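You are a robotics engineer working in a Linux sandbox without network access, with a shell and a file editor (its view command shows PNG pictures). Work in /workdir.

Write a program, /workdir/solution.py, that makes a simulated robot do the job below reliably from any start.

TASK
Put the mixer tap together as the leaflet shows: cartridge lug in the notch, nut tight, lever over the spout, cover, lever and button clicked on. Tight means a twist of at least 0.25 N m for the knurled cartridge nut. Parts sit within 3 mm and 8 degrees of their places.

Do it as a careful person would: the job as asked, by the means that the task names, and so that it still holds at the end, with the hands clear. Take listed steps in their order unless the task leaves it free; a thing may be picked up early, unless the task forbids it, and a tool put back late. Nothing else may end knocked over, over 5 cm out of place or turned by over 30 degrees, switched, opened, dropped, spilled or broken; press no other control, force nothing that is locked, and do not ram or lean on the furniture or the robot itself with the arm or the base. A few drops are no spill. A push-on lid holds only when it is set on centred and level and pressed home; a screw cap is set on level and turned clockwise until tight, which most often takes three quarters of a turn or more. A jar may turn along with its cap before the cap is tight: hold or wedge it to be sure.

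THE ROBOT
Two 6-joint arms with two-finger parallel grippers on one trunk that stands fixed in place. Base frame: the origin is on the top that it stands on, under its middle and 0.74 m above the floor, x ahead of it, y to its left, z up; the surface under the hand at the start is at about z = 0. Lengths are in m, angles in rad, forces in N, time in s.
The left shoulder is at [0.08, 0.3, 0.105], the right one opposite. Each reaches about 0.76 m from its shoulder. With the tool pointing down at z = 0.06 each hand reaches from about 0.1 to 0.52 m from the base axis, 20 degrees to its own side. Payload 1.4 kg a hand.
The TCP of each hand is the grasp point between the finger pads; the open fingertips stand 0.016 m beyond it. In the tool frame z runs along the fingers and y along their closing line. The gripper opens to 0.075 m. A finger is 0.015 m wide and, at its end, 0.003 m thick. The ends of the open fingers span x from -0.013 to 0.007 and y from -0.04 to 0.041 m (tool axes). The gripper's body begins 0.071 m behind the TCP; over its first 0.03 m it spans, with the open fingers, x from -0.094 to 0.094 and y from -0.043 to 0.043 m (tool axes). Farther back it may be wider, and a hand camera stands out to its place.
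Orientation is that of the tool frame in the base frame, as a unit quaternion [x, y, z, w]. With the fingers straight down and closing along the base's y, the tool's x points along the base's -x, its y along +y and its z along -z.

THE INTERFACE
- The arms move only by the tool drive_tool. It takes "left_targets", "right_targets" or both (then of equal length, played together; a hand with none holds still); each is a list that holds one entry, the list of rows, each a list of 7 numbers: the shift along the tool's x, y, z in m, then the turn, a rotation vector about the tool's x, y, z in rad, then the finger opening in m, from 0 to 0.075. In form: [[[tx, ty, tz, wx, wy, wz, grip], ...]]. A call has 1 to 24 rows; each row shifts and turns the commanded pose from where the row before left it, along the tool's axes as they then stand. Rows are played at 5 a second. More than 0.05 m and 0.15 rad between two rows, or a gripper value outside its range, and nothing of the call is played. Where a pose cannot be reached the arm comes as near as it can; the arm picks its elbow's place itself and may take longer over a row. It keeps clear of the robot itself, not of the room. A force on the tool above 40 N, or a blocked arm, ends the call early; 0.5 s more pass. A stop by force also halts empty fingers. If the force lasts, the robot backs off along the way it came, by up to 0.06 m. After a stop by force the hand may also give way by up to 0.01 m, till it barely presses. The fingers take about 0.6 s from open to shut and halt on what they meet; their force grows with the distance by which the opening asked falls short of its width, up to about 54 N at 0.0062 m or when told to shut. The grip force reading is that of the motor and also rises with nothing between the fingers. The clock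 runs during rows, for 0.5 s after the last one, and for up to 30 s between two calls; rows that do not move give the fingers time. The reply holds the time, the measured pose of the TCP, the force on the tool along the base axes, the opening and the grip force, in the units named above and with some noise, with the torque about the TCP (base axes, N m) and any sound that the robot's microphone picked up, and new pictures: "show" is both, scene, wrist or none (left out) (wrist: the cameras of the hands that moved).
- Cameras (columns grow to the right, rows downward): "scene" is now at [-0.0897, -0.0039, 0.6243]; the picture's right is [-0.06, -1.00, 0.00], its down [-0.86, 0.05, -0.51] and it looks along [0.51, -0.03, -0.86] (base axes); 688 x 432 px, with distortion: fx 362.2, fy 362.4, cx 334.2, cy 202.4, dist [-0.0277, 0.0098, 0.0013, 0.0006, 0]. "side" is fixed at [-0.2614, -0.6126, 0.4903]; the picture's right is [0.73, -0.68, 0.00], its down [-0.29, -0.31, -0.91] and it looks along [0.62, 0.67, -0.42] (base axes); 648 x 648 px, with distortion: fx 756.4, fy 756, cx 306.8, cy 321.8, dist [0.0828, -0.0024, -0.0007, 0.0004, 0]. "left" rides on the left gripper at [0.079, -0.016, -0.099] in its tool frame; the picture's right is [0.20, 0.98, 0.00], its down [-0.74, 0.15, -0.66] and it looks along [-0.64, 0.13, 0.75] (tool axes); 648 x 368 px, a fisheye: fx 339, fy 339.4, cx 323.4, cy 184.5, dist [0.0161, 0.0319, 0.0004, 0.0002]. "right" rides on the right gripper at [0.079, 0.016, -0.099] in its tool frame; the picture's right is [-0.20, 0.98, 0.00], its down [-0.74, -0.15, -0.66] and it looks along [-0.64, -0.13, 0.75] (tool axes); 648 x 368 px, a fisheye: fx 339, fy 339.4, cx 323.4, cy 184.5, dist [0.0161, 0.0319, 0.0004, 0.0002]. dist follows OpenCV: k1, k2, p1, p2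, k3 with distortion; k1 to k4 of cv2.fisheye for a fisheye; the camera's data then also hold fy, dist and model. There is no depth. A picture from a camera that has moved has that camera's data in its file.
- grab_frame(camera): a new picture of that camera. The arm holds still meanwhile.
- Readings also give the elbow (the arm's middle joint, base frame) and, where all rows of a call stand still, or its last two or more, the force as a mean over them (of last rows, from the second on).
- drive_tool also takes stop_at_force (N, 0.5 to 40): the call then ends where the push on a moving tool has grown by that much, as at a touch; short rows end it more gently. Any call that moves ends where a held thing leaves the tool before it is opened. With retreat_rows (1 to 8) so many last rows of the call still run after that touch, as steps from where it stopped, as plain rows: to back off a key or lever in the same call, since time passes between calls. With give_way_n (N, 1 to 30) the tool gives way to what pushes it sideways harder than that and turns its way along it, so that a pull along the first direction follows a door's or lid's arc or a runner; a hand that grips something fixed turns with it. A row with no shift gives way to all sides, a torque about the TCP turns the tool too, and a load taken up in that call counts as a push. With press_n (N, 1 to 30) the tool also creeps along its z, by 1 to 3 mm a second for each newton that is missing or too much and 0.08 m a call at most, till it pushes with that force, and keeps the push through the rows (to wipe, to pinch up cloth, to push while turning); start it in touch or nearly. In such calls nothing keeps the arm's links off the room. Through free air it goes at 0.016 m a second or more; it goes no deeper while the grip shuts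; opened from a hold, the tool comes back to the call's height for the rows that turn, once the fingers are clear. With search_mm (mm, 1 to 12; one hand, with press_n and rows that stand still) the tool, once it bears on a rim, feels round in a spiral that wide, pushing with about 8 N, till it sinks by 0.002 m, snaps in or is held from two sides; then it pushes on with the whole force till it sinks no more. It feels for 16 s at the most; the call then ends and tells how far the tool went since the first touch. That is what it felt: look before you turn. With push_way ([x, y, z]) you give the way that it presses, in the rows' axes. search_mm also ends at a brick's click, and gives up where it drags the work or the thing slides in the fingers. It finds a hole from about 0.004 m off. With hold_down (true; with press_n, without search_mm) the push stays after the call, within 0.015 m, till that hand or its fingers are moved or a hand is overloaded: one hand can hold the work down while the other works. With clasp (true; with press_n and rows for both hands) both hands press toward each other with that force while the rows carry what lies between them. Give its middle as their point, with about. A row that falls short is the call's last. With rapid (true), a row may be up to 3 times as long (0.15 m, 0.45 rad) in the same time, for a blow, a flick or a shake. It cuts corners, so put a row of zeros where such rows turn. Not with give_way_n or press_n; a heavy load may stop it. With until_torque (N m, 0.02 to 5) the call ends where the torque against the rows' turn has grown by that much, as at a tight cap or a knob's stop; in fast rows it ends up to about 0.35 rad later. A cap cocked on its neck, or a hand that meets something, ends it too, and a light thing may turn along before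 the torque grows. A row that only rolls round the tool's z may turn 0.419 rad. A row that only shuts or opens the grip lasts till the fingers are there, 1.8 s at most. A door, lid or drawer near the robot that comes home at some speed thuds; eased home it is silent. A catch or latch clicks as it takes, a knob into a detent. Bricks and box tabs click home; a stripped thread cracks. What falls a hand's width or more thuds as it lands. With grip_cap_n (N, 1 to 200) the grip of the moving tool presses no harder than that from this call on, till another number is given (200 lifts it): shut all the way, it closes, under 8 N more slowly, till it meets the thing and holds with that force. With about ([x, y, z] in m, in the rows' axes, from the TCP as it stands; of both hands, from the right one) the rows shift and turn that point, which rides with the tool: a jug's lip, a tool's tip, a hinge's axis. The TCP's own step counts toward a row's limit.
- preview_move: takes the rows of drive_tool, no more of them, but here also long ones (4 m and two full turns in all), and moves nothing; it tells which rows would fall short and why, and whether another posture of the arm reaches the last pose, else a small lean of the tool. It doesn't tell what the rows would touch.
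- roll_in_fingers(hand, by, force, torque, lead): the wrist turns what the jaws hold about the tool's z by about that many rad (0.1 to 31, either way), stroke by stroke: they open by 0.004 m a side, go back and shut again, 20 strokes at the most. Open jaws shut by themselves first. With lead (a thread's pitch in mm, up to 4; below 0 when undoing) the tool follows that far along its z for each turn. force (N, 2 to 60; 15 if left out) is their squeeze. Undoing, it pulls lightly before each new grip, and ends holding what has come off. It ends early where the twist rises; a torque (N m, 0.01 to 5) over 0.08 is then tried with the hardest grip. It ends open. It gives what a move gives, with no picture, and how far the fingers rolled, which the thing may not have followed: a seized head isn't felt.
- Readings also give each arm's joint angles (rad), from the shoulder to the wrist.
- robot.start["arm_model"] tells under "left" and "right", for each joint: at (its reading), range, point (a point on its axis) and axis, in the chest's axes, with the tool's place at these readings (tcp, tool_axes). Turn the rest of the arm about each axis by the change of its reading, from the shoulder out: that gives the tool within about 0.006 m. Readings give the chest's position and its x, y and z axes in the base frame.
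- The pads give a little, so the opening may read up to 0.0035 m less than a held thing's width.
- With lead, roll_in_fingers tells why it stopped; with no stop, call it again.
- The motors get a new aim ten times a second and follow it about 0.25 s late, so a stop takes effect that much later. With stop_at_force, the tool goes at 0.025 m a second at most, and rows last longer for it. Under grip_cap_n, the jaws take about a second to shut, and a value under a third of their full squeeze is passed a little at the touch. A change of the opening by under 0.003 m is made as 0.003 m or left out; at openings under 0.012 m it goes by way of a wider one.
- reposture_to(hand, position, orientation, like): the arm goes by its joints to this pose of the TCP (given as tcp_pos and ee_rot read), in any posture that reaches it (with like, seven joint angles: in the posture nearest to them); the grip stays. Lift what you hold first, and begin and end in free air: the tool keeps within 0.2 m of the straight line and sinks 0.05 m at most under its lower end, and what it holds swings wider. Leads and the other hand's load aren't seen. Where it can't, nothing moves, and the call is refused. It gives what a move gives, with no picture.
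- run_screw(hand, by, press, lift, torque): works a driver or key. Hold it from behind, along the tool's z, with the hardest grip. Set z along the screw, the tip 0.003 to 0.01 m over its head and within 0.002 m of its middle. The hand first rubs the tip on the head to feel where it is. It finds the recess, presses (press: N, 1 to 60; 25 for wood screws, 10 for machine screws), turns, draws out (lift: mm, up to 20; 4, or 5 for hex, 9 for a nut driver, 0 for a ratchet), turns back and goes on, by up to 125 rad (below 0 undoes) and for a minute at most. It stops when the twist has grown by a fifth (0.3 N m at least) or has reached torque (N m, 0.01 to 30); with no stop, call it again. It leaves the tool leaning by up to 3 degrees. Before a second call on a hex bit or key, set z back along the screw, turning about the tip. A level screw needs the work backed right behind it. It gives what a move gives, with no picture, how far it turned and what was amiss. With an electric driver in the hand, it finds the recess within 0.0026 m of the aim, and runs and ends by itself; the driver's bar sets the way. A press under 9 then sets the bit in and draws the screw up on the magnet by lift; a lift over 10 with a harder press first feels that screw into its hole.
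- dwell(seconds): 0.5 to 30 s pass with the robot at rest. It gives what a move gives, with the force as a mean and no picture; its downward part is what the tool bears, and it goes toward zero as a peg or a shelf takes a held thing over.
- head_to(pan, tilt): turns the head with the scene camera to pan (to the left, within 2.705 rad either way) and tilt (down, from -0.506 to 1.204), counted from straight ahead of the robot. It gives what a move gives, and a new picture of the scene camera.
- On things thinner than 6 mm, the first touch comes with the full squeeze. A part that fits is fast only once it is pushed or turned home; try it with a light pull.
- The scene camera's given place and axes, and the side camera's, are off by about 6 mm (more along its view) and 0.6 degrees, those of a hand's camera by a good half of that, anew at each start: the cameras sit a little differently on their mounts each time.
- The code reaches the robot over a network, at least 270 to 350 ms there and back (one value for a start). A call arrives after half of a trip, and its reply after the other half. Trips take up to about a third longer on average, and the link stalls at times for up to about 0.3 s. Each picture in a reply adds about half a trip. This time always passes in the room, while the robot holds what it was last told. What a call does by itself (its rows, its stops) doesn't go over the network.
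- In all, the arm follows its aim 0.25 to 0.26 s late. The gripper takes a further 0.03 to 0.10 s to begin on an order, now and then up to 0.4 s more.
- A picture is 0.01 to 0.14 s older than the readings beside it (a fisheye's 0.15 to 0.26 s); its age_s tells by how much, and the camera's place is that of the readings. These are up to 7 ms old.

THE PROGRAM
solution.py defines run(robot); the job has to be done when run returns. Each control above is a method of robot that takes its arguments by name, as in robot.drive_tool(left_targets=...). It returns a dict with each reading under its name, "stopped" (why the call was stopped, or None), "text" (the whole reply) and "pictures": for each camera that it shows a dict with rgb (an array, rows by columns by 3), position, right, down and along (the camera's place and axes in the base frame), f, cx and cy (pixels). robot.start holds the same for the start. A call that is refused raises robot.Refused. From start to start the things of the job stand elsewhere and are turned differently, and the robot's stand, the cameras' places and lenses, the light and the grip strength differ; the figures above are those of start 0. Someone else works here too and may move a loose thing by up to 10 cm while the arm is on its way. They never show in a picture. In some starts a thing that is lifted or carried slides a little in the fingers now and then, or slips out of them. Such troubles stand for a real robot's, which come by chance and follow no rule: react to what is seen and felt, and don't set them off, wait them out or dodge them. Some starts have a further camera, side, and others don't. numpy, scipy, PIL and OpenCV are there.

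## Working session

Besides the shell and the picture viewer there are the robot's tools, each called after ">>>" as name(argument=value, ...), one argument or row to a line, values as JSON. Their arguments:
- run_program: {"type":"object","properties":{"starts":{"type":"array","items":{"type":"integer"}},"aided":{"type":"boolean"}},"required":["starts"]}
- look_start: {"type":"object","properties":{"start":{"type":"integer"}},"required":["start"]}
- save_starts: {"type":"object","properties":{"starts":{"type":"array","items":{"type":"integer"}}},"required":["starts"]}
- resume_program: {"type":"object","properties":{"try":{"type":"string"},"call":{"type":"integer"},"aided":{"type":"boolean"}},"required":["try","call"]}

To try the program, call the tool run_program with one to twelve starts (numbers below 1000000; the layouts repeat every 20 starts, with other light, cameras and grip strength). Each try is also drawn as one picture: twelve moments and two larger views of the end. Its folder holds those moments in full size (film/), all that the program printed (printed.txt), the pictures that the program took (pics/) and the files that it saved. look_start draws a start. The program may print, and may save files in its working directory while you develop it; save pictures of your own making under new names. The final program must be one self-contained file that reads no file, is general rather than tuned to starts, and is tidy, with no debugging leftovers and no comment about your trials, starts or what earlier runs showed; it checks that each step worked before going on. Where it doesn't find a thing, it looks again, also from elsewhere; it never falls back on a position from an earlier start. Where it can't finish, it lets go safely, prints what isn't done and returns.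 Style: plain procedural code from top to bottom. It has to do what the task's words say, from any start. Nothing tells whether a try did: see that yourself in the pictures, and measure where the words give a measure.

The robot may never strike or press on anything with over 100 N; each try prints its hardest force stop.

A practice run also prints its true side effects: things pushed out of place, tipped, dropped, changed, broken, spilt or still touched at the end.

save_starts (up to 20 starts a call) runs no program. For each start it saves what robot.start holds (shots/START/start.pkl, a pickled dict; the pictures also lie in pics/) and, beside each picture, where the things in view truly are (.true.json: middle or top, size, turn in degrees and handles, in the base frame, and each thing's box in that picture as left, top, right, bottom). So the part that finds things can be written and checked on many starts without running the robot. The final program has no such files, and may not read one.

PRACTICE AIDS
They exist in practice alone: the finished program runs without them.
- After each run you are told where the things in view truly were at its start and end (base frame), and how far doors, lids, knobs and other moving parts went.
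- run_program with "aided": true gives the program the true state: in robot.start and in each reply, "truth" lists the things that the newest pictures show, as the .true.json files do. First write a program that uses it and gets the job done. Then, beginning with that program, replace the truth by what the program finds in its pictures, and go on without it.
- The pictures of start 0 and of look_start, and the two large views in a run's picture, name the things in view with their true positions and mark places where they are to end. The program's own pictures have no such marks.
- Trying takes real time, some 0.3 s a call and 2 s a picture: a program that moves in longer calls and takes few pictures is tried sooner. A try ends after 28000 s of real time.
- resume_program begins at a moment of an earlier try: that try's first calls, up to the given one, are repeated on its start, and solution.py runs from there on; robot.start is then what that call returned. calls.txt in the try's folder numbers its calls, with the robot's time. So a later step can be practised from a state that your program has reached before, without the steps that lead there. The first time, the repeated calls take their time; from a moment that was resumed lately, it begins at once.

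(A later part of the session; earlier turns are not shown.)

```bash
cd /workdir; wc -l src/*.py; cat src/g_steps.py
```

```text
  168 src/a_frames.py
  159 src/b_shapes.py
  170 src/c_filter.py
  356 src/d_vision.py
  125 src/dbg.py
  260 src/e_motion.py
  128 src/f_plan.py
  421 src/g_steps.py
   25 src/x1.py
 1812 total
# ---------------------------------------------------------------- looking about

def park(hand):
    if np.abs(true_joints(hand) - PARKED[hand]).max() > 0.1:
        travel(hand, PARKED[hand], 0 if held_by(hand) else 0.075)


def free_hand_near(spot):
    hand = HANDS[int(spot[1] < 0)]
    return other_hand(hand) if held_by(hand) else hand


def view(hand, spot, away=0.28, worth=None):
    """Takes a hand's camera to a viewpoint on a spot, by default one high up and unlike the last. Gives the picture."""
    def fresh(way, q):
        return way[2] + min(1.5, *(np.linalg.norm(q - before) for before in NOW[hand + " views"][-4:]))

    park(other_hand(hand))
    NOW[hand + " views"].append(viewing_joints(hand, spot, away, worth or fresh))
    travel(hand, NOW[hand + " views"][-1], 0.075, 0.035)
    return photograph(hand)


def find_trays_and_tap():
    """Looks with the scene camera; where that is not enough, with the arms out of the way and the head turned."""
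    robot = NOW["robot"]
    look("scene")
    for pan in (0, 0.3, -0.3):
        if not any(map(missing, (*TRAYS, "tap"))):
            return
        for hand in HANDS:
            park(hand)
        picture = robot.head_to(pan=pan, tilt=0.95)["pictures"]["scene"]
        place_scene_camera(picture)
        look("scene", picture=picture)
    if "leaflet" not in NOW:
        raise Trouble("the trays are not to be seen")


def calibrate():
    """Learns the errors of each arm from a few unlike views of its tray and of the tap."""
    find_trays_and_tap()
    for hand in HANDS:
        while len(NOW[hand + " views"]) < 4:
            name = "tap" if len(NOW[hand + " views"]) == 2 and not missing("tap") else hand + " tray"
            picture = view(hand, pose(name)[:3, 3])
            fit(picture, hand + " camera", [hand + " fingers"])
            look(hand, picture=picture)


def survey(needed):
    """Makes sure where everything is. What is missing is sought from new viewpoints, first where it was last seen."""
    find_trays_and_tap()
    middle = np.array([NOW["leaflet"][0] - 0.17, NOW["leaflet"][1]])
    for attempt in range(9):
        lost = [name for name in ("tap", *PARTS) if PARENT[name] is None and missing(name)]
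        if not lost:
            return
        spot = middle + [0, (0.25, -0.25, 0)[attempt % 3]]
        if attempt < 3 and lost[0] in LAST_SEEN:
            spot = LAST_SEEN[lost[0]]
        elif attempt < 3 and lost[0] in PARTS:
            spot = middle + [0, 0.25 if lost[0] in PARTS[:3] else -0.25]
        hand = free_hand_near(spot)
        look(hand, picture=view(hand, (*spot, 0.02)))
    for name in ("tap", needed):
        if missing(name):
            raise Trouble(f"the {name} is not to be found")


def find_lug():
    """Looks at the cartridge from one side after another till its black lug shows against the white."""
    angles, sides = np.arange(0, 360, 5) * DEG, []
    outward = np.c_[-np.cos(angles), -np.sin(angles), 0 * angles]

    def new_side(way, q):
        return min(np.linalg.norm(way - side) for side in sides or [(0, np.sign(spot[1]), 0)]) - abs(way[2] - 0.7)

    for _ in range(6):
        spot = put(pose("cartridge"), np.array([0, 0, 0.02]))
        hand = free_hand_near(spot)
        picture = view(hand, spot, 0.2, new_side)
        look(hand, "cartridge", picture)
        points, seen = outward * 0.0176 + [0, 0, 0.019], relative("cartridge", hand + " camera")
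        way = inv(seen)[:3, 3] - points
        facing = np.sum(outward * way, 1) > 0.3 * np.linalg.norm(way, axis=1)
        facing &= unhidden(hand + " camera", "cartridge", put(pose("cartridge"), points))
        light = colours(picture, project(picture, put(seen, points))[None], 0.7)[0].mean(1)
        dark = facing & (light < 0.4 * np.median(light[facing]) if facing.any() else False)
        if dark.sum() >= 3:
            turned = np.angle(np.exp(1j * angles[dark]).sum())
            believe("cartridge", PARENT["cartridge"], LOCAL["cartridge"] @ turn(2, turned), spread(5, 0.5, 0.5, 6))
            return look(hand, "cartridge", picture)
        towards = pose(hand + " camera")[:3, 3] - spot
        sides.append(towards / np.linalg.norm(towards))
    raise Trouble("the cartridge's lug is not to be seen")


# ---------------------------------------------------------------- handling a part

def rise(hand, height=0.045):
    glide(hand, shift(z=height) @ pose(hand), 0.012)


def reach_for(name, hand, grip):
    """Brings the open fingers round a part from above."""
    def tool(height):
        return shift(z=height) @ pose(name) @ grip

    needed = PARENT[name] or name
    park(other_hand(hand))
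    travel(hand, joints_for(hand, tool(0.045)), open_for(name, 0.026))
    look(hand, needed)
    if missing(name) or ease_to_take(hand, name, tool(0), surroundings(hand, skip=(name,), alone=True)) < -0.3:
        raise Trouble(f"there is no room to grip the {name}")
    glide(hand, tool(0))
    look(hand, needed)
    settle(hand, tool(0), within=1.0 * MM, rounds=4)


def fetch(name):
    """Picks a part up with a grip that leads to the tap, or else to a stopover."""
    if name == "cartridge":
        find_lug()
    _, hand, grip = choose_grip(name, pose(name), goals_on_tap(name))
    if hand is None:
        _, hand, grip = choose_grip(name, pose(name), stopovers(name) or goals_on_tap(name))
    if hand is None:
        raise Trouble(f"the {name} is out of reach")
    reach_for(name, hand, grip)
    set_grip(hand, 0, grip_cap_n=float(SQUEEZE[name]))
    if abs(NOW[hand + " opening"] - WIDTH[name] + 0.001) > 0.004:
        raise Trouble(f"the fingers missed the {name}")
    rehang(name, hand)
    NOW["clicked"] = None
    LOCAL[name] = shift(y=-put(LOCAL[name], np.array([0, 0, TIPS[name] + 0.005]))[1]) @ LOCAL[name]
    loosen(name, spread(0.7, 0.4, 1.2, 1.5))
    rise(hand)
    look(hand)


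def move_to(name, goal, within, rounds):
    """Creeps until a held part has this pose."""
    settle(PARENT[name], goal, LOCAL[name], within, rounds)


def tool_for(name, goal):
    return goal @ inv(LOCAL[name])


def let_go(name, parent, local, covariance):
    """Opens the fingers and draws them up."""
    hand = PARENT[name]
    believe(name, parent, local, covariance)
    set_grip(hand, open_for(name, 0.01))
    rise(hand)


def set_down(name, goals):
    """Stands a held part on a tray."""
    hand = PARENT[name]
    comfort, goal = best_goal(hand, name, inv(LOCAL[name]), goals, surroundings(hand, alone=True))
    if comfort < -0.25:
        raise Trouble(f"there is no place to put the {name} down")
    park(other_hand(hand))
    travel(hand, joints_for(hand, tool_for(name, shift(z=0.045) @ goal)))
    look(hand)
    move_to(name, shift(z=0.045) @ goal, 1.0 * MM, 4)
    glide(hand, tool_for(name, shift(z=0.003) @ goal))
    move_to(name, goal, 1.0 * MM, 4)
    let_go(name, None, goal, spread(2, 0.3, 0.2, 3))
    look(hand, name)


# ---------------------------------------------------------------- fitting a part to the tap

#                  seal, cartridge, nut, cover, lever, button, rod
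NARROWS = by_part([], [], [120], [131], [], [], [])  # heights short of a further narrow rim
TOUCH = by_part(108.5, 102.5, 107.5, 101, 138, 163, 58)  # the height down to which a part goes without a push
CLICKING = ("cover", "lever", "button")
NUT_PITCH, NUT_TRAVEL = 1.5 * MM, 4.5 * MM


def over_seat(name, height):
    """The pose of a held part over its place, with its foot at this height. A round one keeps its yaw."""
    T = pose("tap") @ seat(name, height)
    return T if name in KEYED else T @ turn(2, heading(pose(name)) - heading(T))


def height_on_tap(name):
    return relative(name, "tap")[2, 3]


def line_up(name, height):
    """Brings a held part exactly over its place."""
    glide(PARENT[name], tool_for(name, over_seat(name, height)), 0.005)
    move_to(name, over_seat(name, height), 1.0 * MM, 3)
    look(PARENT[name], "tap")
    move_to(name, over_seat(name, height), 0.5 * MM, 6)


def lower(name):
    """Creeps down with a held part. Where it catches on a rim, it looks again and feels about with a light push."""
    hand, top = PARENT[name], height_on_tap(name)
    for height in np.linspace(top, TOUCH[name], int((top - TOUCH[name]) / 0.003) + 2)[1:]:
        move_to(name, over_seat(name, height), 0.7 * MM, 2)
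        if height_on_tap(name) > height + 0.003:
            look(hand, "tap")
            move_to(name, over_seat(name, height), 0.7 * MM, 2)
        for radius in (1 * MM, 2 * MM, 3 * MM):
            if height_on_tap(name) > height + 0.003:
                goal = over_seat(name, height_on_tap(name))
                circle = [shift(radius * np.cos(a), radius * np.sin(a)) @ goal for a in np.arange(11) * np.pi / 4]
                bear(hand, [tool_for(name, T) for T in circle + [goal]], goal[:3, 3], 4)
        if height_on_tap(name) > height + 0.003:
            raise Trouble(f"the {name} catches on the way in")


def push_home(name, forces, twists=(0, 0)):
    """Pushes a held part down ever harder, turning it by these degrees, till it clicks. Then it eases off, lest the
    arm spring forward when the fingers open."""
    hand, goal = PARENT[name], over_seat(name, height_on_tap(name))
    tools = [tool_for(name, goal @ turn(2, angle * DEG)) for angle in twists]
    try:
        for force in forces:
            bear(hand, tools, goal[:3, 3], force)
            if NOW.get("clicked") == name:
                break
    finally:
        bear(hand, tools[-1:], goal[:3, 3], force / 2, hold=0)
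        bear(hand, tools[-1:], goal[:3, 3], 0)


def sits_right(name, height):
    miss = np.abs(twist(inv(seat(name, height)) @ relative(name, "tap")))
    return miss[:3].max() < 0.0025 and tilt(LOCAL[name]) < 6 * DEG and (name not in KEYED or miss[5] < 7 * DEG)


def confirm(name, hand, height):
    """Sees that a part which has been let go sits at its place, from further viewpoints if need be."""
    for attempt in range(4):
        picture = view(hand, put(pose(name), np.array([0, 0, TIPS[name]])), 0.22) if attempt else photograph(hand)
        found = look(hand, picture=picture)
        if missing("tap"):
            survey(name)
        elif share(found.get(name, [])) > FOUND:
            if not sits_right(name, height):
                raise Trouble(f"the {name} does not sit right")
            return
    lose(name)
    raise Trouble(f"the {name} is not on the tap")


def fit_part(name):
    """Brings a part from wherever it is to its place on the tap."""
    survey(name)
    if PARENT[name] == "tap" and sits_right(name, SEAT[name]) and (name not in CLICKING or NOW.get("clicked") == name):
        return confirm(name, free_hand_near(pose("tap")[:3, 3]), SEAT[name])
    if PARENT[name] not in HANDS:
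        fetch(name)
    hand = PARENT[name]
    comfort, goal = best_goal(hand, name, inv(LOCAL[name]), goals_on_tap(name), surroundings(hand, alone=True))
    if comfort < -0.25:
        set_down(name, stopovers(name) or goals_on_tap(name))
        raise Trouble(f"no grip on the {name} leads to the tap")
    park(other_hand(hand))
    travel(hand, joints_for(hand, tool_for(name, shift(z=RIM[name] + 0.02 - RELEASE[name]) @ goal)))
    look(hand, "tap")
    for height in (RIM[name] + 0.003, *NARROWS[name]):
        line_up(name, height)
    lower(name)
    if name == "cartridge":
        push_home(name, (8,), (0, 3, 5, 2, -2, -3, 0))
        if height_on_tap(name) > SEAT[name] + 0.005:
            push_home(name, (8,), (0, 3, 6, 9, 12, 6, 0, -3, -6, -9, -4, 0))
        push_home(name, (18, 22), (0, 3, 5, 2, -2, -3, 0))
    if name in CLICKING:
        push_home(name, range(10, 41, 5))
        if NOW.get("clicked") != name:
            raise Trouble(f"the {name} does not click")
    let_go(name, "tap", seat(name, SEAT[name]), spread(1, 3, 1.5, 4))
    confirm(name, hand, SEAT[name])


def twist_on_tap(hand):
    """The torque about the tap's axis that holds the hand back from turning clockwise."""
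    reply, arm = NOW["reply"], pose(hand)[:3, 3] - pose("tap")[:3, 3]
    return reply[hand + "_ft_torque"][2] + np.cross(arm, reply[hand + "_wrist_force"])[2]


def nut_seat():
    """The pose of the nut on the tap, as far down as it has been screwed."""
    return seat("nut", SEAT["nut"] - min(NUT_PITCH * NOW["nut turned"] / (2 * np.pi), NUT_TRAVEL))


def nut_tool(yaw, lean):
    return shift(*(pose("tap") @ nut_seat())[:3, 3]) @ grip_frame("nut", yaw, lean)


def longest_stroke():
    """The hand, the lean and the first and last yaw of the longest stroke that an arm can make round the nut."""
    yaws, best = np.arange(150, -151, -5) * DEG, (0, None)
    for hand in HANDS:
        around = surroundings(hand, skip=("nut", "cartridge"), alone=True)
        for lean in np.arange(15, 46, 5) * DEG:
            start = 0
            for i, yaw in enumerate(yaws):
                if ease(hand, nut_tool(yaw, lean), -0.004, 0.066, around) < 0.05:
                    start = i + 1
                elif yaws[start] - yaw - 2 * lean + 2 > best[0]:
                    best = yaws[start] - yaw - 2 * lean + 2, (hand, lean, yaws[start], yaw)
    if best[1] is None or best[1][2] - best[1][3] < 0.5:
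        raise Trouble("no arm has room to turn the nut")
    return best[1]


def screw_nut():
    """Runs the nut down in strokes of the whole arm about the tap's axis, the last of it in short steps till it is tight."""
    def hand_yaw():
        return heading(pose(hand) @ inv(grip_frame("nut", 0, lean)))

    def sweep(to):
        return [nut_tool(yaw, lean) for yaw in np.linspace(hand_yaw(), to, int(abs(hand_yaw() - to) / 0.13) + 2)]

    def regrip(yaw):
        play(hand, [rest(hand)], 0.066)
        if NOW.pop(hand + " stopped", False):
            restate_aim(hand)
        follow(hand, [joints_for(hand, T) for T in sweep(yaw)[1:]])
        look(hand, "tap")
        settle(hand, nut_tool(yaw, lean), within=1.5 * MM, rounds=4)
        set_grip(hand, 0, grip_cap_n=200)
        if abs(NOW[hand + " opening"] - WIDTH["nut"]) > 0.004:
            raise Trouble("the fingers missed the nut")
        return hand_yaw()

    survey("nut")
    NOW.setdefault("nut turned", 0.0)
    hand, lean, first, last = longest_stroke()
    around = surroundings(hand, skip=("nut",), alone=True)
    tool = max((nut_tool(yaw, lean) for yaw in np.linspace(first, last, 9)), key=lambda T: ease_to_take(hand, "nut", T, around))
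    reach_for("nut", hand, inv(pose("nut")) @ tool)
    axis, free_run = pose("tap")[:3, 3], 2 * np.pi * (NUT_TRAVEL / NUT_PITCH - 0.25)
    running, tight = True, False
    while not tight:
        if NOW["nut turned"] > 2 * free_run:
            raise Trouble("the nut does not get tight")
        believe("nut", "tap", nut_seat(), spread(0.5, 1.5, 0.5, 1))
        yaw = start = regrip(first)
        if running and NOW["nut turned"] < free_run - 0.3:
            try:
                bear(hand, sweep(max(last, yaw - free_run + NOW["nut turned"])), axis, 1.5, hold=0, until_torque=0.6)
            except Trouble:
                running = False
        else:
            twists = []
            while yaw > last + 0.1 and not tight:
                growth = twists[-1] - min(np.median(twists[:5]), 0.2) if twists else 0.1
                tight, step = growth > 0.45, (7 if growth < 0.1 else 1.5) * DEG
                if not tight:
                    bear(hand, [nut_tool(yaw, lean), nut_tool(yaw - step, lean)], axis, 1.5, hold=0)
                    yaw -= step
                    twists.append(twist_on_tap(hand))
        NOW["nut turned"] += start - hand_yaw()
    play(hand, [rest(hand)])
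    play(hand, [rest(hand)] * 2, 0.066)
    believe("nut", "tap", seat("nut", SEAT["nut"] - NUT_TRAVEL), spread(1, 3, 1.5, 4))
    loosen("tap", spread(0.5, 0, 0, 1))
    rise(hand)
    confirm("nut", hand, SEAT["nut"] - NUT_TRAVEL)


# ---------------------------------------------------------------- the job

def back_off():
    """Takes the hands up from whatever they are at."""
    for hand in HANDS:
        room = clearance(hand, true_joints(hand), NOW[hand + " opening"], surroundings(hand), load_of(hand))
        if room.min() < 0.03:
            play(hand, [rest(hand)] * 2)
            if not held_by(hand):
                set_grip(hand, NOW[hand + " opening"] + 0.014)
            rise(hand)


def persist(step, *arguments):
    """Tries a step till it works out, each time from where things then are."""
    for attempt in range(8):
        try:
            if attempt:
                back_off()
            return step(*arguments)
        except (Trouble, NOW["robot"].Refused) as trouble:
            last = trouble
    raise Trouble(last)


def clear_hands():
    for hand in HANDS:
        name = held_by(hand)
        if name:
            set_down(name, [T for spot in free_spots(name) for T in turned_every_way(spot)])
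        park(hand)


def run(robot):
    begin(robot)
    to_do = list(PARTS)
    try:
        persist(calibrate)
        for name in PARTS:
            persist(fit_part, name)
            if name == "nut":
                persist(screw_nut)
            to_do.remove(name)
    except Trouble as trouble:
        print(f"Not done: {', '.join(to_do)}, since {trouble}.")
    try:
        persist(clear_hands)
    except Trouble as trouble:
        print(f"The hands are not clear, since {trouble}.")
```

```bash
cd /workdir; cat src/a_*.py src/b_*.py src/c_*.py
```

```text
"""Puts the mixer tap together: seal, cartridge, nut, cover, lever, button and waste rod.

Edge models of the things are fitted to the pictures, and a Kalman filter keeps the poses of the things,
the cameras and the hands in agreement. Poses are 4 x 4 frames in metres; shapes are written in millimetres.
"""
from contextlib import suppress

import cv2
import numpy as np
from scipy.spatial import ConvexHull
from scipy.spatial.transform import Rotation

MM = 0.001
DEG = np.pi / 180
HANDS = ("left", "right")
RANDOM = np.random.default_rng(0)
NOW = {}  # the robot, its newest reply, and each hand's readings and aims
PARENT, LOCAL = {}, {}  # what each frame hangs on (None: the table), and its pose there


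class Trouble(Exception):
    """A step did not work out."""


# ---------------------------------------------------------------- frames

def shift(x=0.0, y=0.0, z=0.0):
    T = np.eye(4)
    T[:3, 3] = x, y, z
    return T


def turn(axis, angle):
    i, j = (axis + 1) % 3, (axis + 2) % 3
    T = np.eye(4)
    T[i, i] = T[j, j] = np.cos(angle)
    T[j, i] = np.sin(angle)
    T[i, j] = -T[j, i]
    return T


def nudge(d):
    """The frame of a shift d[:3] and a rotation vector d[3:]."""
    T = shift(*d[:3])
    T[:3, :3] = Rotation.from_rotvec(np.array(d[3:], float)).as_matrix()
    return T


def twist(T):
    return np.r_[T[:3, 3], Rotation.from_matrix(T[:3, :3]).as_rotvec()]


def inv(T):
    out = np.eye(4)
    out[:3, :3] = T[:3, :3].T
    out[:3, 3] = -T[:3, 3] @ T[:3, :3]
    return out


def put(T, points):
    return points @ T[:3, :3].T + T[:3, 3]


def adjoint(T):
    """Carries a small motion from the axes of T to the axes that T is given in."""
    A = np.zeros((6, 6))
    A[:3, :3] = A[3:, 3:] = T[:3, :3]
    A[:3, 3:] = np.cross(T[:3, 3], T[:3, :3].T).T
    return A


def heading(T):
    return np.arctan2(T[1, 0], T[0, 0])


def tilt(T):
    return np.arccos(min(T[2, 2], 1.0))


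def lying(T):
    return tilt(T) > 45 * DEG


def wrap(angle):
    return (angle + np.pi) % (2 * np.pi) - np.pi


def upright(x, y, z, yaw=0.0):
    return shift(x, y, z) @ turn(2, yaw)


def between(A, B, part):
    return A @ nudge(twist(inv(A) @ B) * part)


# ---------------------------------------------------------------- arms

SHOULDER = {"left": shift(0.06, 0.3, 0.105), "right": shift(0.06, -0.3, 0.105)}  # as the readings have them
JOINTS = (((0, 0, 0), 2, 0), ((0.02, 0, 0), 1, 0), ((0, 0, 0.264), 1, -90), ((0.245, 0, 0.06), 1, -90),
          ((0, 0, -0.0741), 0, 0), ((0, 0, 0), 2, 0))  # place on the link before, axis, angle at a reading of 0
DOWN = turn(1, np.pi)
TOOL = DOWN @ shift(0.0439, 0, 0.1663)
LOWEST = np.array([-2.5, -1.536, 0.035, -1.536, -1.536, -2.059])
HIGHEST = np.array([2.5, 2.059, 3.054, 1.536, 1.536, 2.059])


def links(hand, q):
    """The frames of the six links and of the tool."""
    T, out = LOCAL[hand + " shoulder"], []
    for (place, axis, zero), angle in zip(JOINTS, q):
        T = T @ shift(*place) @ turn(axis, angle + zero * DEG)
        out.append(T)
    return out + [T @ TOOL]


def tool_at(hand, q):
    return links(hand, q)[6]


def jacobian(hand, q):
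    """The motion of the tool for each joint, in the base's axes and about its origin."""
    frames = links(hand, q)
    axes = np.array([T[:3, joint[1]] for T, joint in zip(frames, JOINTS)])
    return np.vstack([np.cross([T[:3, 3] for T in frames[:6]], axes).T, axes.T])


def point_jacobian(hand, q):
    """The motion of the TCP for each joint."""
    return (adjoint(shift(*-tool_at(hand, q)[:3, 3])) @ jacobian(hand, q))[:3]


def read_pose(hand, q):
    """The tool pose that the robot reports at these joint readings."""
    return SHOULDER[hand] @ inv(LOCAL[hand + " shoulder"]) @ tool_at(hand, q)


def joints_for(hand, T):
    """The joint angles of a tool pose, elbow up; NaN where it is out of reach."""
    wrist = inv(LOCAL[hand + " shoulder"]) @ T @ inv(TOOL)
    x, y, z = wrist[:3, 3]
    swing = np.arctan2(y, x)
    R = turn(2, -swing) @ wrist
    pitch = np.arctan2(R[0, 2], R[2, 2])
    u, v = np.hypot(x, y) - 0.02 + 0.0741 * np.sin(pitch), z + 0.0741 * np.cos(pitch)
    span, upper, fore = np.hypot(u, v), 0.264, np.hypot(0.245, 0.06)
    if not 0.05 < span < upper + fore:
        return np.full(6, np.nan)
    shoulder = np.arctan2(u, v) - np.arccos((upper ** 2 + span ** 2 - fore ** 2) / (2 * upper * span))
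    elbow = np.arccos((span ** 2 - upper ** 2 - fore ** 2) / (2 * upper * fore)) + np.arctan2(0.06, 0.245)
    return np.array([swing, shoulder, elbow, pitch + np.pi - shoulder - elbow,
                     -np.arcsin(np.clip(R[1, 2], -1, 1)), np.arctan2(R[1, 0], R[1, 1])])


def joints_near(hand, T):
    """The joint angles of a tool pose. Where it is too high for the wrist, the tool leans out as little as will do."""
    x, y, _ = (T - LOCAL[hand + " shoulder"])[:3, 3]
    pivot = upright(*T[:3, 3], np.arctan2(y, x))
    for lean in np.arange(0, 31, 2) * DEG:
        q = joints_for(hand, pivot @ turn(1, -lean) @ inv(pivot) @ T)
        if q[3] < HIGHEST[3] - 0.03:
            break
    return q


def joint_room(q):
    return -1.0 if np.isnan(q[0]) else min((q - LOWEST).min(), (HIGHEST - q).min())


# ---------------------------------------------------------------- shapes
# An edge point is a row: place, tangent, outward normal, facing (1: counts only on the near side, -1: only on
# the far side) and tint (the colour in which the inside exceeds the outside).

PLAIN, DARK, GREEN, GREY = (0, 0, 0), (-0.2, -0.2, -0.2), (-1, 1, 0), (-0.7, 0, 0.7)


def edge_rows(points, tangent, outward, facing, tint):
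    rest = [np.broadcast_to(part, (len(points), np.shape(part)[-1])) for part in (tangent, outward, [facing], tint)]
    return np.hstack([points * MM] + rest)


def ring(radius, z, facing=0, tint=PLAIN, x=0.0, arc=(0, 360)):
    count = max(int((8 + 1.3 * radius) * (arc[1] - arc[0]) / 360), 3)
    a = (arc[0] + (arc[1] - arc[0]) * (np.arange(count) + 0.5) / count) * DEG
    outward = np.c_[np.cos(a), np.sin(a), 0 * a]
    return edge_rows(outward * radius + [x, 0, z], np.c_[-np.sin(a), np.cos(a), 0 * a], outward, facing, tint)


def bar(a, b, outward=(0, 0, 0), facing=0, tint=PLAIN, spacing=4.0):
    a, b = np.array(a, float), np.array(b, float)
    length = np.linalg.norm(b - a)
    count = max(int(length / spacing), 2)
    return edge_rows(a + np.outer((np.arange(count) + 0.5) / count, b - a), (b - a) / length, outward, facing, tint)


def oblong(x0, x1, y, z, cut, facing, tint=PLAIN, spacing=8.0):
    return np.vstack([bar((x0 + cut, s * y, z), (x1 - cut, s * y, z), (0, s, 0), facing, tint, spacing) for s in (-1, 1)]
                     + [bar((x, cut - y, z), (x, y - cut, z), (s, 0, 0), facing, tint, spacing)
                        for s, x in ((-1, x0), (1, x1))])


def block(corners):
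    return np.unique(ConvexHull(np.array(corners, float) * MM).equations.round(7), axis=0)


def box(x0, x1, y, z0, z1):
    return block([(x, s * y, z) for x in (x0, x1) for s in (-1, 1) for z in (z0, z1)])


def shape(edges=(), walls=(), tubes=(), blocks=()):
    """Walls (x, radius, z0, z1) give outlines; tubes (x, inner, outer, z0, z1) and blocks hide things and are solid."""
    return {"edges": np.vstack([np.zeros((0, 13)), *edges]), "walls": walls, "tubes": np.array(tubes) * MM,
            "blocks": blocks}


def finger_shape(opening):
    edges, blocks = [], []
    for s in (-1, 1):
        outer = [(x, s * (opening / MM / 2 + y), z) for x, y, z in ((6.6, 2.2, 14), (7, 6.8, -12.9), (7.3, 21.7, -49.7))]
        inner = [(x, s * (opening / MM / 2 + y), z) for x, y, z in ((-4.8, -0.5, 13), (-16.6, -0.5, 0), (-55.4, 2.1, -43))]
        edges += [bar(outer[0], outer[1], (0, s, 0), 0, DARK, 2.2), bar(outer[1], outer[2], (0, s, 0), 0, DARK, 2.4)]
        if opening > 0.045:
            edges += [bar(inner[1], inner[2], (0, -s, 0), 1, DARK), bar(inner[0], inner[1], (0, -s, 0), 1, DARK)]
        levels = [[(x, s * (opening / MM / 2 + y), z) for x in (far, 8) for y in (-1, thick)]
                  for far, thick, z in ((-6, 3.5, 15.5), (-19, 6, 0), (-31, 8, -13), (-64, 24, -50), (-94, 26, -56), (-94, 26, -75))]
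        blocks += [block(sum(levels[a:b], [])) for a, b in ((0, 3), (2, 4), (3, 6))]
    return shape(edges, blocks=blocks + [box(-94, 20, 50, -190, -68)])


TRAY = shape([oblong(-138.6, 138.6, 92.7, 11, 18, -1, GREEN), oblong(-138.6, 138.6, 93.6, 0, 18, 1, GREEN)],
             blocks=[box(-139, 139, 94, 0, 5)])
TRAY_FLOOR, SLAB_TOP = 5 * MM, 20.6 * MM
SHAPES = {
    "left tray": TRAY,
    "right tray": TRAY,
    "tap": shape(
        [oblong(-64.7, 74.3, 79.5, 20.6, 4, -1, GREY), oblong(-64.7, 74.3, 79.5, 0, 4, 1, GREY),
         oblong(-64.7, 74.3, 79.5, 20.6, 4, 1), ring(18.9, 112, arc=(-160, 160)), ring(21, 112, arc=(-160, 160)),
         ring(28.6, 100, -1), ring(28.6, 99.7, 1), ring(27, 28.5), ring(5.1, 72, x=-44), ring(6.5, 72, -1, x=-44),
         bar((110.6, -10, 83), (110.6, 10, 83))] + [bar((30, s * 14.2, 74.2), (107, s * 14.2, 83)) for s in (-1, 1)],
        [(0, 21, 102, 111), (0, 24.9, 28, 92), (-44, 6.5, 40, 72)],
        [(0, 18.9, 21, 90, 112), (0, 18.9, 28.6, 96, 100), (0, 18.9, 24.9, 0, 100), (-44, 5, 6.5, 20, 72)],
        [box(-64.7, 74.3, 79.5, 0, 20.6), box(-44, -20, 3, 45, 70),
         block([(x, s * 14.2, z - d) for x, z in ((20, 74), (111, 83)) for s in (-1, 1) for d in (0, 22)])]),
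    "seal": shape([ring(17, 11.5, -1), ring(6.8, 12), ring(17.4, 1, 1)], [(0, 17.4, 2, 10)], [(0, 6.8, 17, 0, 11.8)]),
    "cartridge": shape(
        [ring(17.5, 1.1, 1), ring(17.6, 11.8, 1), ring(17.6, 27), ring(12.1, 41.2), oblong(-3.6, 3.6, 3.6, 58, 1, -1),
         oblong(-4.3, 4.3, 4.3, 42, 1, 1), bar((-20.3, -2, 9.4), (-20.3, 2, 9.4)), bar((-17.6, -2, 23.7), (-17.6, 2, 23.7))]
        + [bar((a * 4.4, b * 4.4, 43), (a * 4.4, b * 4.4, 56), spacing=3) for a in (-1, 1) for b in (-1, 1)]
        + [bar((-20.3, b * 3.3, 10.5), (-20.3, b * 3.3, 22.5), spacing=3) for b in (-1, 1)],
        [(0, 17.6, 2, 26), (0, 12.1, 29, 41)], [(0, 0, 17.6, 0, 27), (0, 0, 12.1, 0, 41.2)],
        [box(-4.2, 4.2, 4.2, 40, 58), box(-20.3, 0, 3.3, 9.4, 23.7)]),
    "nut": shape([ring(25, 24, -1), ring(12.7, 24.4), ring(25.2, 0.5, 1)], [(0, 25.3, 2, 21)], [(0, 12.7, 25, 0, 24.2)]),
    "cover": shape([ring(28.6, 0.3, 1), ring(28.8, 29), ring(26.1, 33.6), ring(13.4, 37)], [(0, 28.7, 2, 26)],
                   [(0, 13.4, 28.7, 0, 29), (0, 13.4, 26.1, 0, 33.6), (0, 13.4, 15, 0, 37)]),
    "lever": shape(
        [ring(20.9, 0.8, 1), ring(21, 22.2, arc=(35, 325)), ring(18, 25), ring(2.9, 31), bar((84.4, -7, 22.4), (84.4, 7, 22.4))]
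        + [bar((22, s * 9, 22.3), (81, s * 9, 22.3)) for s in (-1, 1)]
        + [bar((22, s * 8.5, 16), (81, s * 8.5, 16), (0, s, 0), 1) for s in (-1, 1)],
        [(0, 20.9, 2, 19), (0, 3.8, 26, 30)], [(0, 0, 21, 0, 22.2), (0, 0, 18, 0, 25), (0, 0, 3.4, 0, 31)],
        [box(0, 84.4, 9, 16, 22.3)]),
    "button": shape([ring(9.45, 0.2, 1), ring(9.6, 10), ring(7.7, 11.2), ring(4.25, 11.3)], [(0, 9.5, 1, 8)],
                    [(0, 0, 9.4, 0, 10), (0, 0, 7.6, 0, 11.2)]),
    "rod": shape([ring(4.9, 95.8), ring(6.9, 93.7, 1), ring(6.7, 79.5, 1), ring(2.2, 0.2, 1)],
                 [(0, 2.1, 1, 78), (0, 6.6, 81, 93)], [(0, 0, 6.7, 79.5, 93.7), (0, 0, 2.2, 0, 95.8)]),
    "rod stand": shape([ring(7.2, 34.4), ring(7.2, 0, 1)], [(0, 7.2, 2, 33)], [(0, 0, 7.2, 0, 34.4)]),
}
PARTS = ("seal", "cartridge", "nut", "cover", "lever", "button", "rod")
KEYED = ("cartridge", "lever")
TRAYS = ("left tray", "right tray")
THINGS = (*TRAYS, "tap", *PARTS)
CHROME = (0.09, -0.14)
#       radius and height of a ring on the part, its colour (logarithms of red and blue over green), the leeway
PAINT = {"seal": (11.5, 12, (-0.35, 0.37), 0.36), "cartridge": (8, 34, (0.03, -0.1), 0.28),
         "nut": (19, 24, (0.31, -0.85), 0.4), "cover": (20, 35, CHROME, 0.23), "lever": (11, 24.7, CHROME, 0.23),
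         "button": (6, 11, (0.55, 0.05), 0.4), "rod": (3, 88, CHROME, 0.28)}


def on_its_side(name):
    """The pose of a round part that lies along x with its middle over the origin."""
    tubes = SHAPES[name]["tubes"]
    return shift(-tubes[:, 4].max() / 2, 0, tubes[:, 2].max()) @ turn(1, np.pi / 2)


def outline(model, eye):
    """The edge points that can show from a viewpoint in the shape's axes."""
    rows = [model["edges"]]
    for x, radius, z0, z1 in model["walls"]:
        dx, dy = eye[0] / MM - x, eye[1] / MM
        for s in (-1, 1):
            a = np.arctan2(dy, dx) + s * np.arccos(radius / max(np.hypot(dx, dy), radius))
            out = np.array([np.cos(a), np.sin(a), 0])
            rows.append(bar(out * radius + [x, 0, z0], out * radius + [x, 0, z1], out, spacing=3.0))
    rows = np.vstack(rows)
    return rows[rows[:, 9] * np.sum(rows[:, 6:9] * (eye - rows[:, :3]), 1) >= 0]


def hidden(model, points, eye, skin=0.6 * MM):
    """Which points the shape hides from the eye, all in the shape's axes."""
    way = eye - points + 1e-12
    out = np.zeros(len(points), bool)
    for x, inner, outer, z0, z1 in model["tubes"]:
        low, high = np.sort((np.array([[z0 + skin], [z1 - skin]]) - points[:, 2]) / way[:, 2], 0)
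        flat, speed = points[:, :2] - [x, 0], np.sum(way[:, :2] ** 2, 1)
        nearest = -np.sum(flat * way[:, :2], 1) / speed
        miss = np.sum(flat ** 2, 1) - speed * nearest ** 2
        half = np.sqrt(np.maximum((outer - skin) ** 2 - miss, 0) / speed)
        enter, leave = np.maximum(np.maximum(low, nearest - half), 0), np.minimum(np.minimum(high, nearest + half), 1)
        bore = np.sqrt(np.maximum((inner + skin) ** 2 - miss, 0) / speed) if inner else -1
        out |= (leave > enter) & ((enter < nearest - bore) | (leave > nearest + bore))
    for planes in model["blocks"]:
        speed = way @ planes[:, :3].T
        cross = -(points @ planes[:, :3].T + planes[:, 3] + skin) / speed
        out |= np.where(speed > 0, cross, 1).min(1).clip(max=1) > np.where(speed < 0, cross, 0).max(1).clip(min=0)
    return out


def distance(model, points):
    """About how far the points, in the shape's axes, lie outside it."""
    out = np.full(len(points), 1.0)
    for x, _, outer, z0, z1 in model["tubes"]:
        side, end = np.hypot(points[:, 0] - x, points[:, 1]) - outer, np.maximum(z0 - points[:, 2], points[:, 2] - z1)
        out = np.minimum(out, np.hypot(side.clip(min=0), end.clip(min=0)) + np.maximum(side, end).clip(max=0))
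    for planes in model["blocks"]:
        out = np.minimum(out, (points @ planes[:, :3].T + planes[:, 3]).max(1))
    return out


# ---------------------------------------------------------------- what is believed about the poses
# Each frame has six slots in one covariance. A hand's slots are joint errors: a fixed zero error, and a play
# that changes as the arm moves. The joints also yield to the arm's weight, and the first one has backlash.

FRAMES = [hand + kind for hand in HANDS for kind in ("", " zero", " shoulder", " camera", " fingers")]
FRAMES += ["scene camera", *SHAPES]
SLOTS = {name: slice(6 * i, 6 * i + 6) for i, name in enumerate(FRAMES)}
COVARIANCE = np.zeros((6 * len(FRAMES), 6 * len(FRAMES)))
JOINT_ERROR = {hand + kind: np.zeros(6) for hand in HANDS for kind in ("", " zero")}
ZERO_ERROR = np.array([0.5, 0.5, 0.7, 3.5, 1.4, 2.2]) * DEG
PLAY = np.array([0.09, 0.12, 0.07, 0.12, 0.08, 0.08]) * DEG
YIELD = np.array([0, 1.0, 0, 2.8, 3.2, 0]) * DEG  # for each metre that the TCP stands out from the joint
BACKLASH = 0.13 * DEG
NOWHERE = shift(z=10)  # the pose of a thing that has not been found
LOST_AT = {name: [] for name in THINGS}


def spread(across, up, lean, yaw):
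    """A covariance from standard deviations in millimetres and degrees."""
    return np.diag(np.array([across * MM, across * MM, up * MM, lean * DEG, lean * DEG, yaw * DEG]) ** 2)


def joint_error(hand):
    return JOINT_ERROR[hand] + JOINT_ERROR[hand + " zero"]


def yielding(hand, q):
    return -YIELD * point_jacobian(hand, q)[2]


def true_joints(hand):
    return NOW[hand + " joints"] + NOW[hand + " yield"] + NOW[hand + " slack"] * np.eye(6)[0] + joint_error(hand)


def pose(name):
    if name is None:
        return np.eye(4)
    return tool_at(name, true_joints(name)) if name in HANDS else pose(PARENT[name]) @ LOCAL[name]


def relative(name, other):
    return inv(pose(other)) @ pose(name)


def leverage(name):
    """How the errors in all slots move a frame, in the base's axes."""
    G = np.zeros((6, len(COVARIANCE)))
    while name is not None and name not in HANDS:
        G[:, SLOTS[name]] = adjoint(pose(name))
        name = PARENT[name]
    if name is not None:
        G[:, SLOTS[name]] = G[:, SLOTS[name + " zero"]] = jacobian(name, true_joints(name))
        G[:, SLOTS[name + " shoulder"]] = adjoint(LOCAL[name + " shoulder"])
    return G


def relative_leverage(name, other):
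    return adjoint(inv(pose(name))) @ (leverage(name) - leverage(other))


def doubt(name, other):
    """The covariance of a frame's pose against another's, in its own axes."""
    G = relative_leverage(name, other)
    return G @ COVARIANCE @ G.T


def believe(name, parent, local, covariance):
    """Starts the belief about a frame afresh."""
    PARENT[name], LOCAL[name] = parent, local
    COVARIANCE[SLOTS[name]] = COVARIANCE[:, SLOTS[name]] = 0
    loosen(name, covariance)


def loosen(name, covariance):
    COVARIANCE[SLOTS[name], SLOTS[name]] += covariance


def missing(name):
    return pose(name)[2, 3] > 1


def lose(name):
    """Gives up the belief about a thing, but for the place near which to seek it."""
    LOST_AT[name].append(pose(name)[:3, 3])
    believe(name, None, NOWHERE, 0)


def remember():
    return dict(PARENT), dict(LOCAL), COVARIANCE.copy()


def recall(beliefs):
    PARENT.update(beliefs[0])
    LOCAL.update(beliefs[1])
    COVARIANCE[:] = beliefs[2]


def rehang(name, parent):
    """Hangs a frame on another parent, just where it is."""
    change = np.eye(len(COVARIANCE))
    change[SLOTS[name]] = relative_leverage(name, parent)
    COVARIANCE[:] = change @ COVARIANCE @ change.T
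    PARENT[name], LOCAL[name] = parent, relative(name, parent)


def learn(G, prior, found, information):
    """Takes in that a pose with this leverage and prior covariance was found this far from the belief."""
    gain = np.linalg.solve(prior, G @ COVARIANCE).T
    step = gain @ found
    COVARIANCE[:] -= gain @ (prior - np.linalg.inv(np.linalg.inv(prior) + information)) @ gain.T
    COVARIANCE[:] = (COVARIANCE + COVARIANCE.T) / 2
    for name in LOCAL:
        LOCAL[name] = LOCAL[name] @ nudge(step[SLOTS[name]])
    for name in JOINT_ERROR:
        JOINT_ERROR[name] += step[SLOTS[name]]


def take_reply(reply):
    """Notes the readings of a reply; the farther an arm has gone, the less is known of its play."""
    NOW["reply"] = reply
    for hand, side in zip(HANDS, (-1, 1)):
        a = reply[hand + "_joint angles"]
        q = np.array([side * a[0], a[1], a[3], a[4], side * (np.pi / 2 - a[5]), -side * a[6]])
        q += np.linalg.lstsq(np.vstack([point_jacobian(hand, q), 0.3 * np.eye(6)]),
                             np.r_[reply[hand + "_tcp_pos"] - read_pose(hand, q)[:3, 3], np.zeros(6)], rcond=None)[0]
        moved = q - NOW.get(hand + " joints", q)
        NOW[hand + " slack"] = np.clip(NOW.get(hand + " slack", 0) - moved[0], -BACKLASH, BACKLASH)
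        NOW[hand + " yield"] = yielding(hand, q + joint_error(hand))
        keep = np.exp(-np.abs(moved).max() / 0.6 - 0.2 * np.minimum(np.abs(moved) / (0.4 * DEG), 1))
        JOINT_ERROR[hand] *= keep
        COVARIANCE[SLOTS[hand]] *= keep[:, None]
        COVARIANCE[:, SLOTS[hand]] *= keep
        loosen(hand, np.diag((1 - keep ** 2) * PLAY ** 2))
        NOW[hand + " joints"], NOW[hand + " opening"] = q, reply[hand + "_gripper_width"]
        SHAPES[hand + " fingers"] = finger_shape(NOW[hand + " opening"])


def camera_frame(picture):
    u, _, v = np.linalg.svd(np.c_[picture["right"], picture["down"], picture["along"]])
    T = shift(*picture["position"])
    T[:3, :3] = u @ v
    return T


def place_scene_camera(picture):
    believe("scene camera", None, camera_frame(picture), spread(5, 8, 0.6, 0.6))


def begin(robot):
    """Sets up the beliefs about the robot. At the start the errors in the joints turn the tool but hardly shift it."""
    NOW["robot"] = robot
    pictures = robot.start["pictures"]
    place_scene_camera(pictures["scene"])
    for name in (*THINGS, "rod stand"):
        believe(name, None, NOWHERE, 0)
    for hand in HANDS:
        believe(hand + " shoulder", None, SHOULDER[hand] @ shift(z=-0.0055) @ turn(1, -1.16 * DEG), spread(1.2, 1.2, 0.2, 0.2))
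    take_reply(robot.start)
    for hand in HANDS:
        q, effect = NOW[hand + " joints"], np.zeros((len(COVARIANCE), 6))
        effect[SLOTS[hand + " zero"]] = np.diag(ZERO_ERROR)
        effect[SLOTS[hand + " shoulder"]][:3] = -point_jacobian(hand, q) * ZERO_ERROR
        COVARIANCE[:] += effect @ effect.T
        loosen(hand, np.diag(PLAY ** 2))
        believe(hand + " camera", hand, inv(read_pose(hand, q)) @ camera_frame(pictures[hand]), spread(2.5, 6, 0.3, 0.3))
        believe(hand + " fingers", hand, np.eye(4), spread(0, 0, 0, 0))
        NOW[hand + " aim"], NOW[hand + " grip"] = q, NOW[hand + " opening"]
        NOW[hand + " views"], NOW[hand + " barred"] = [q], []
```

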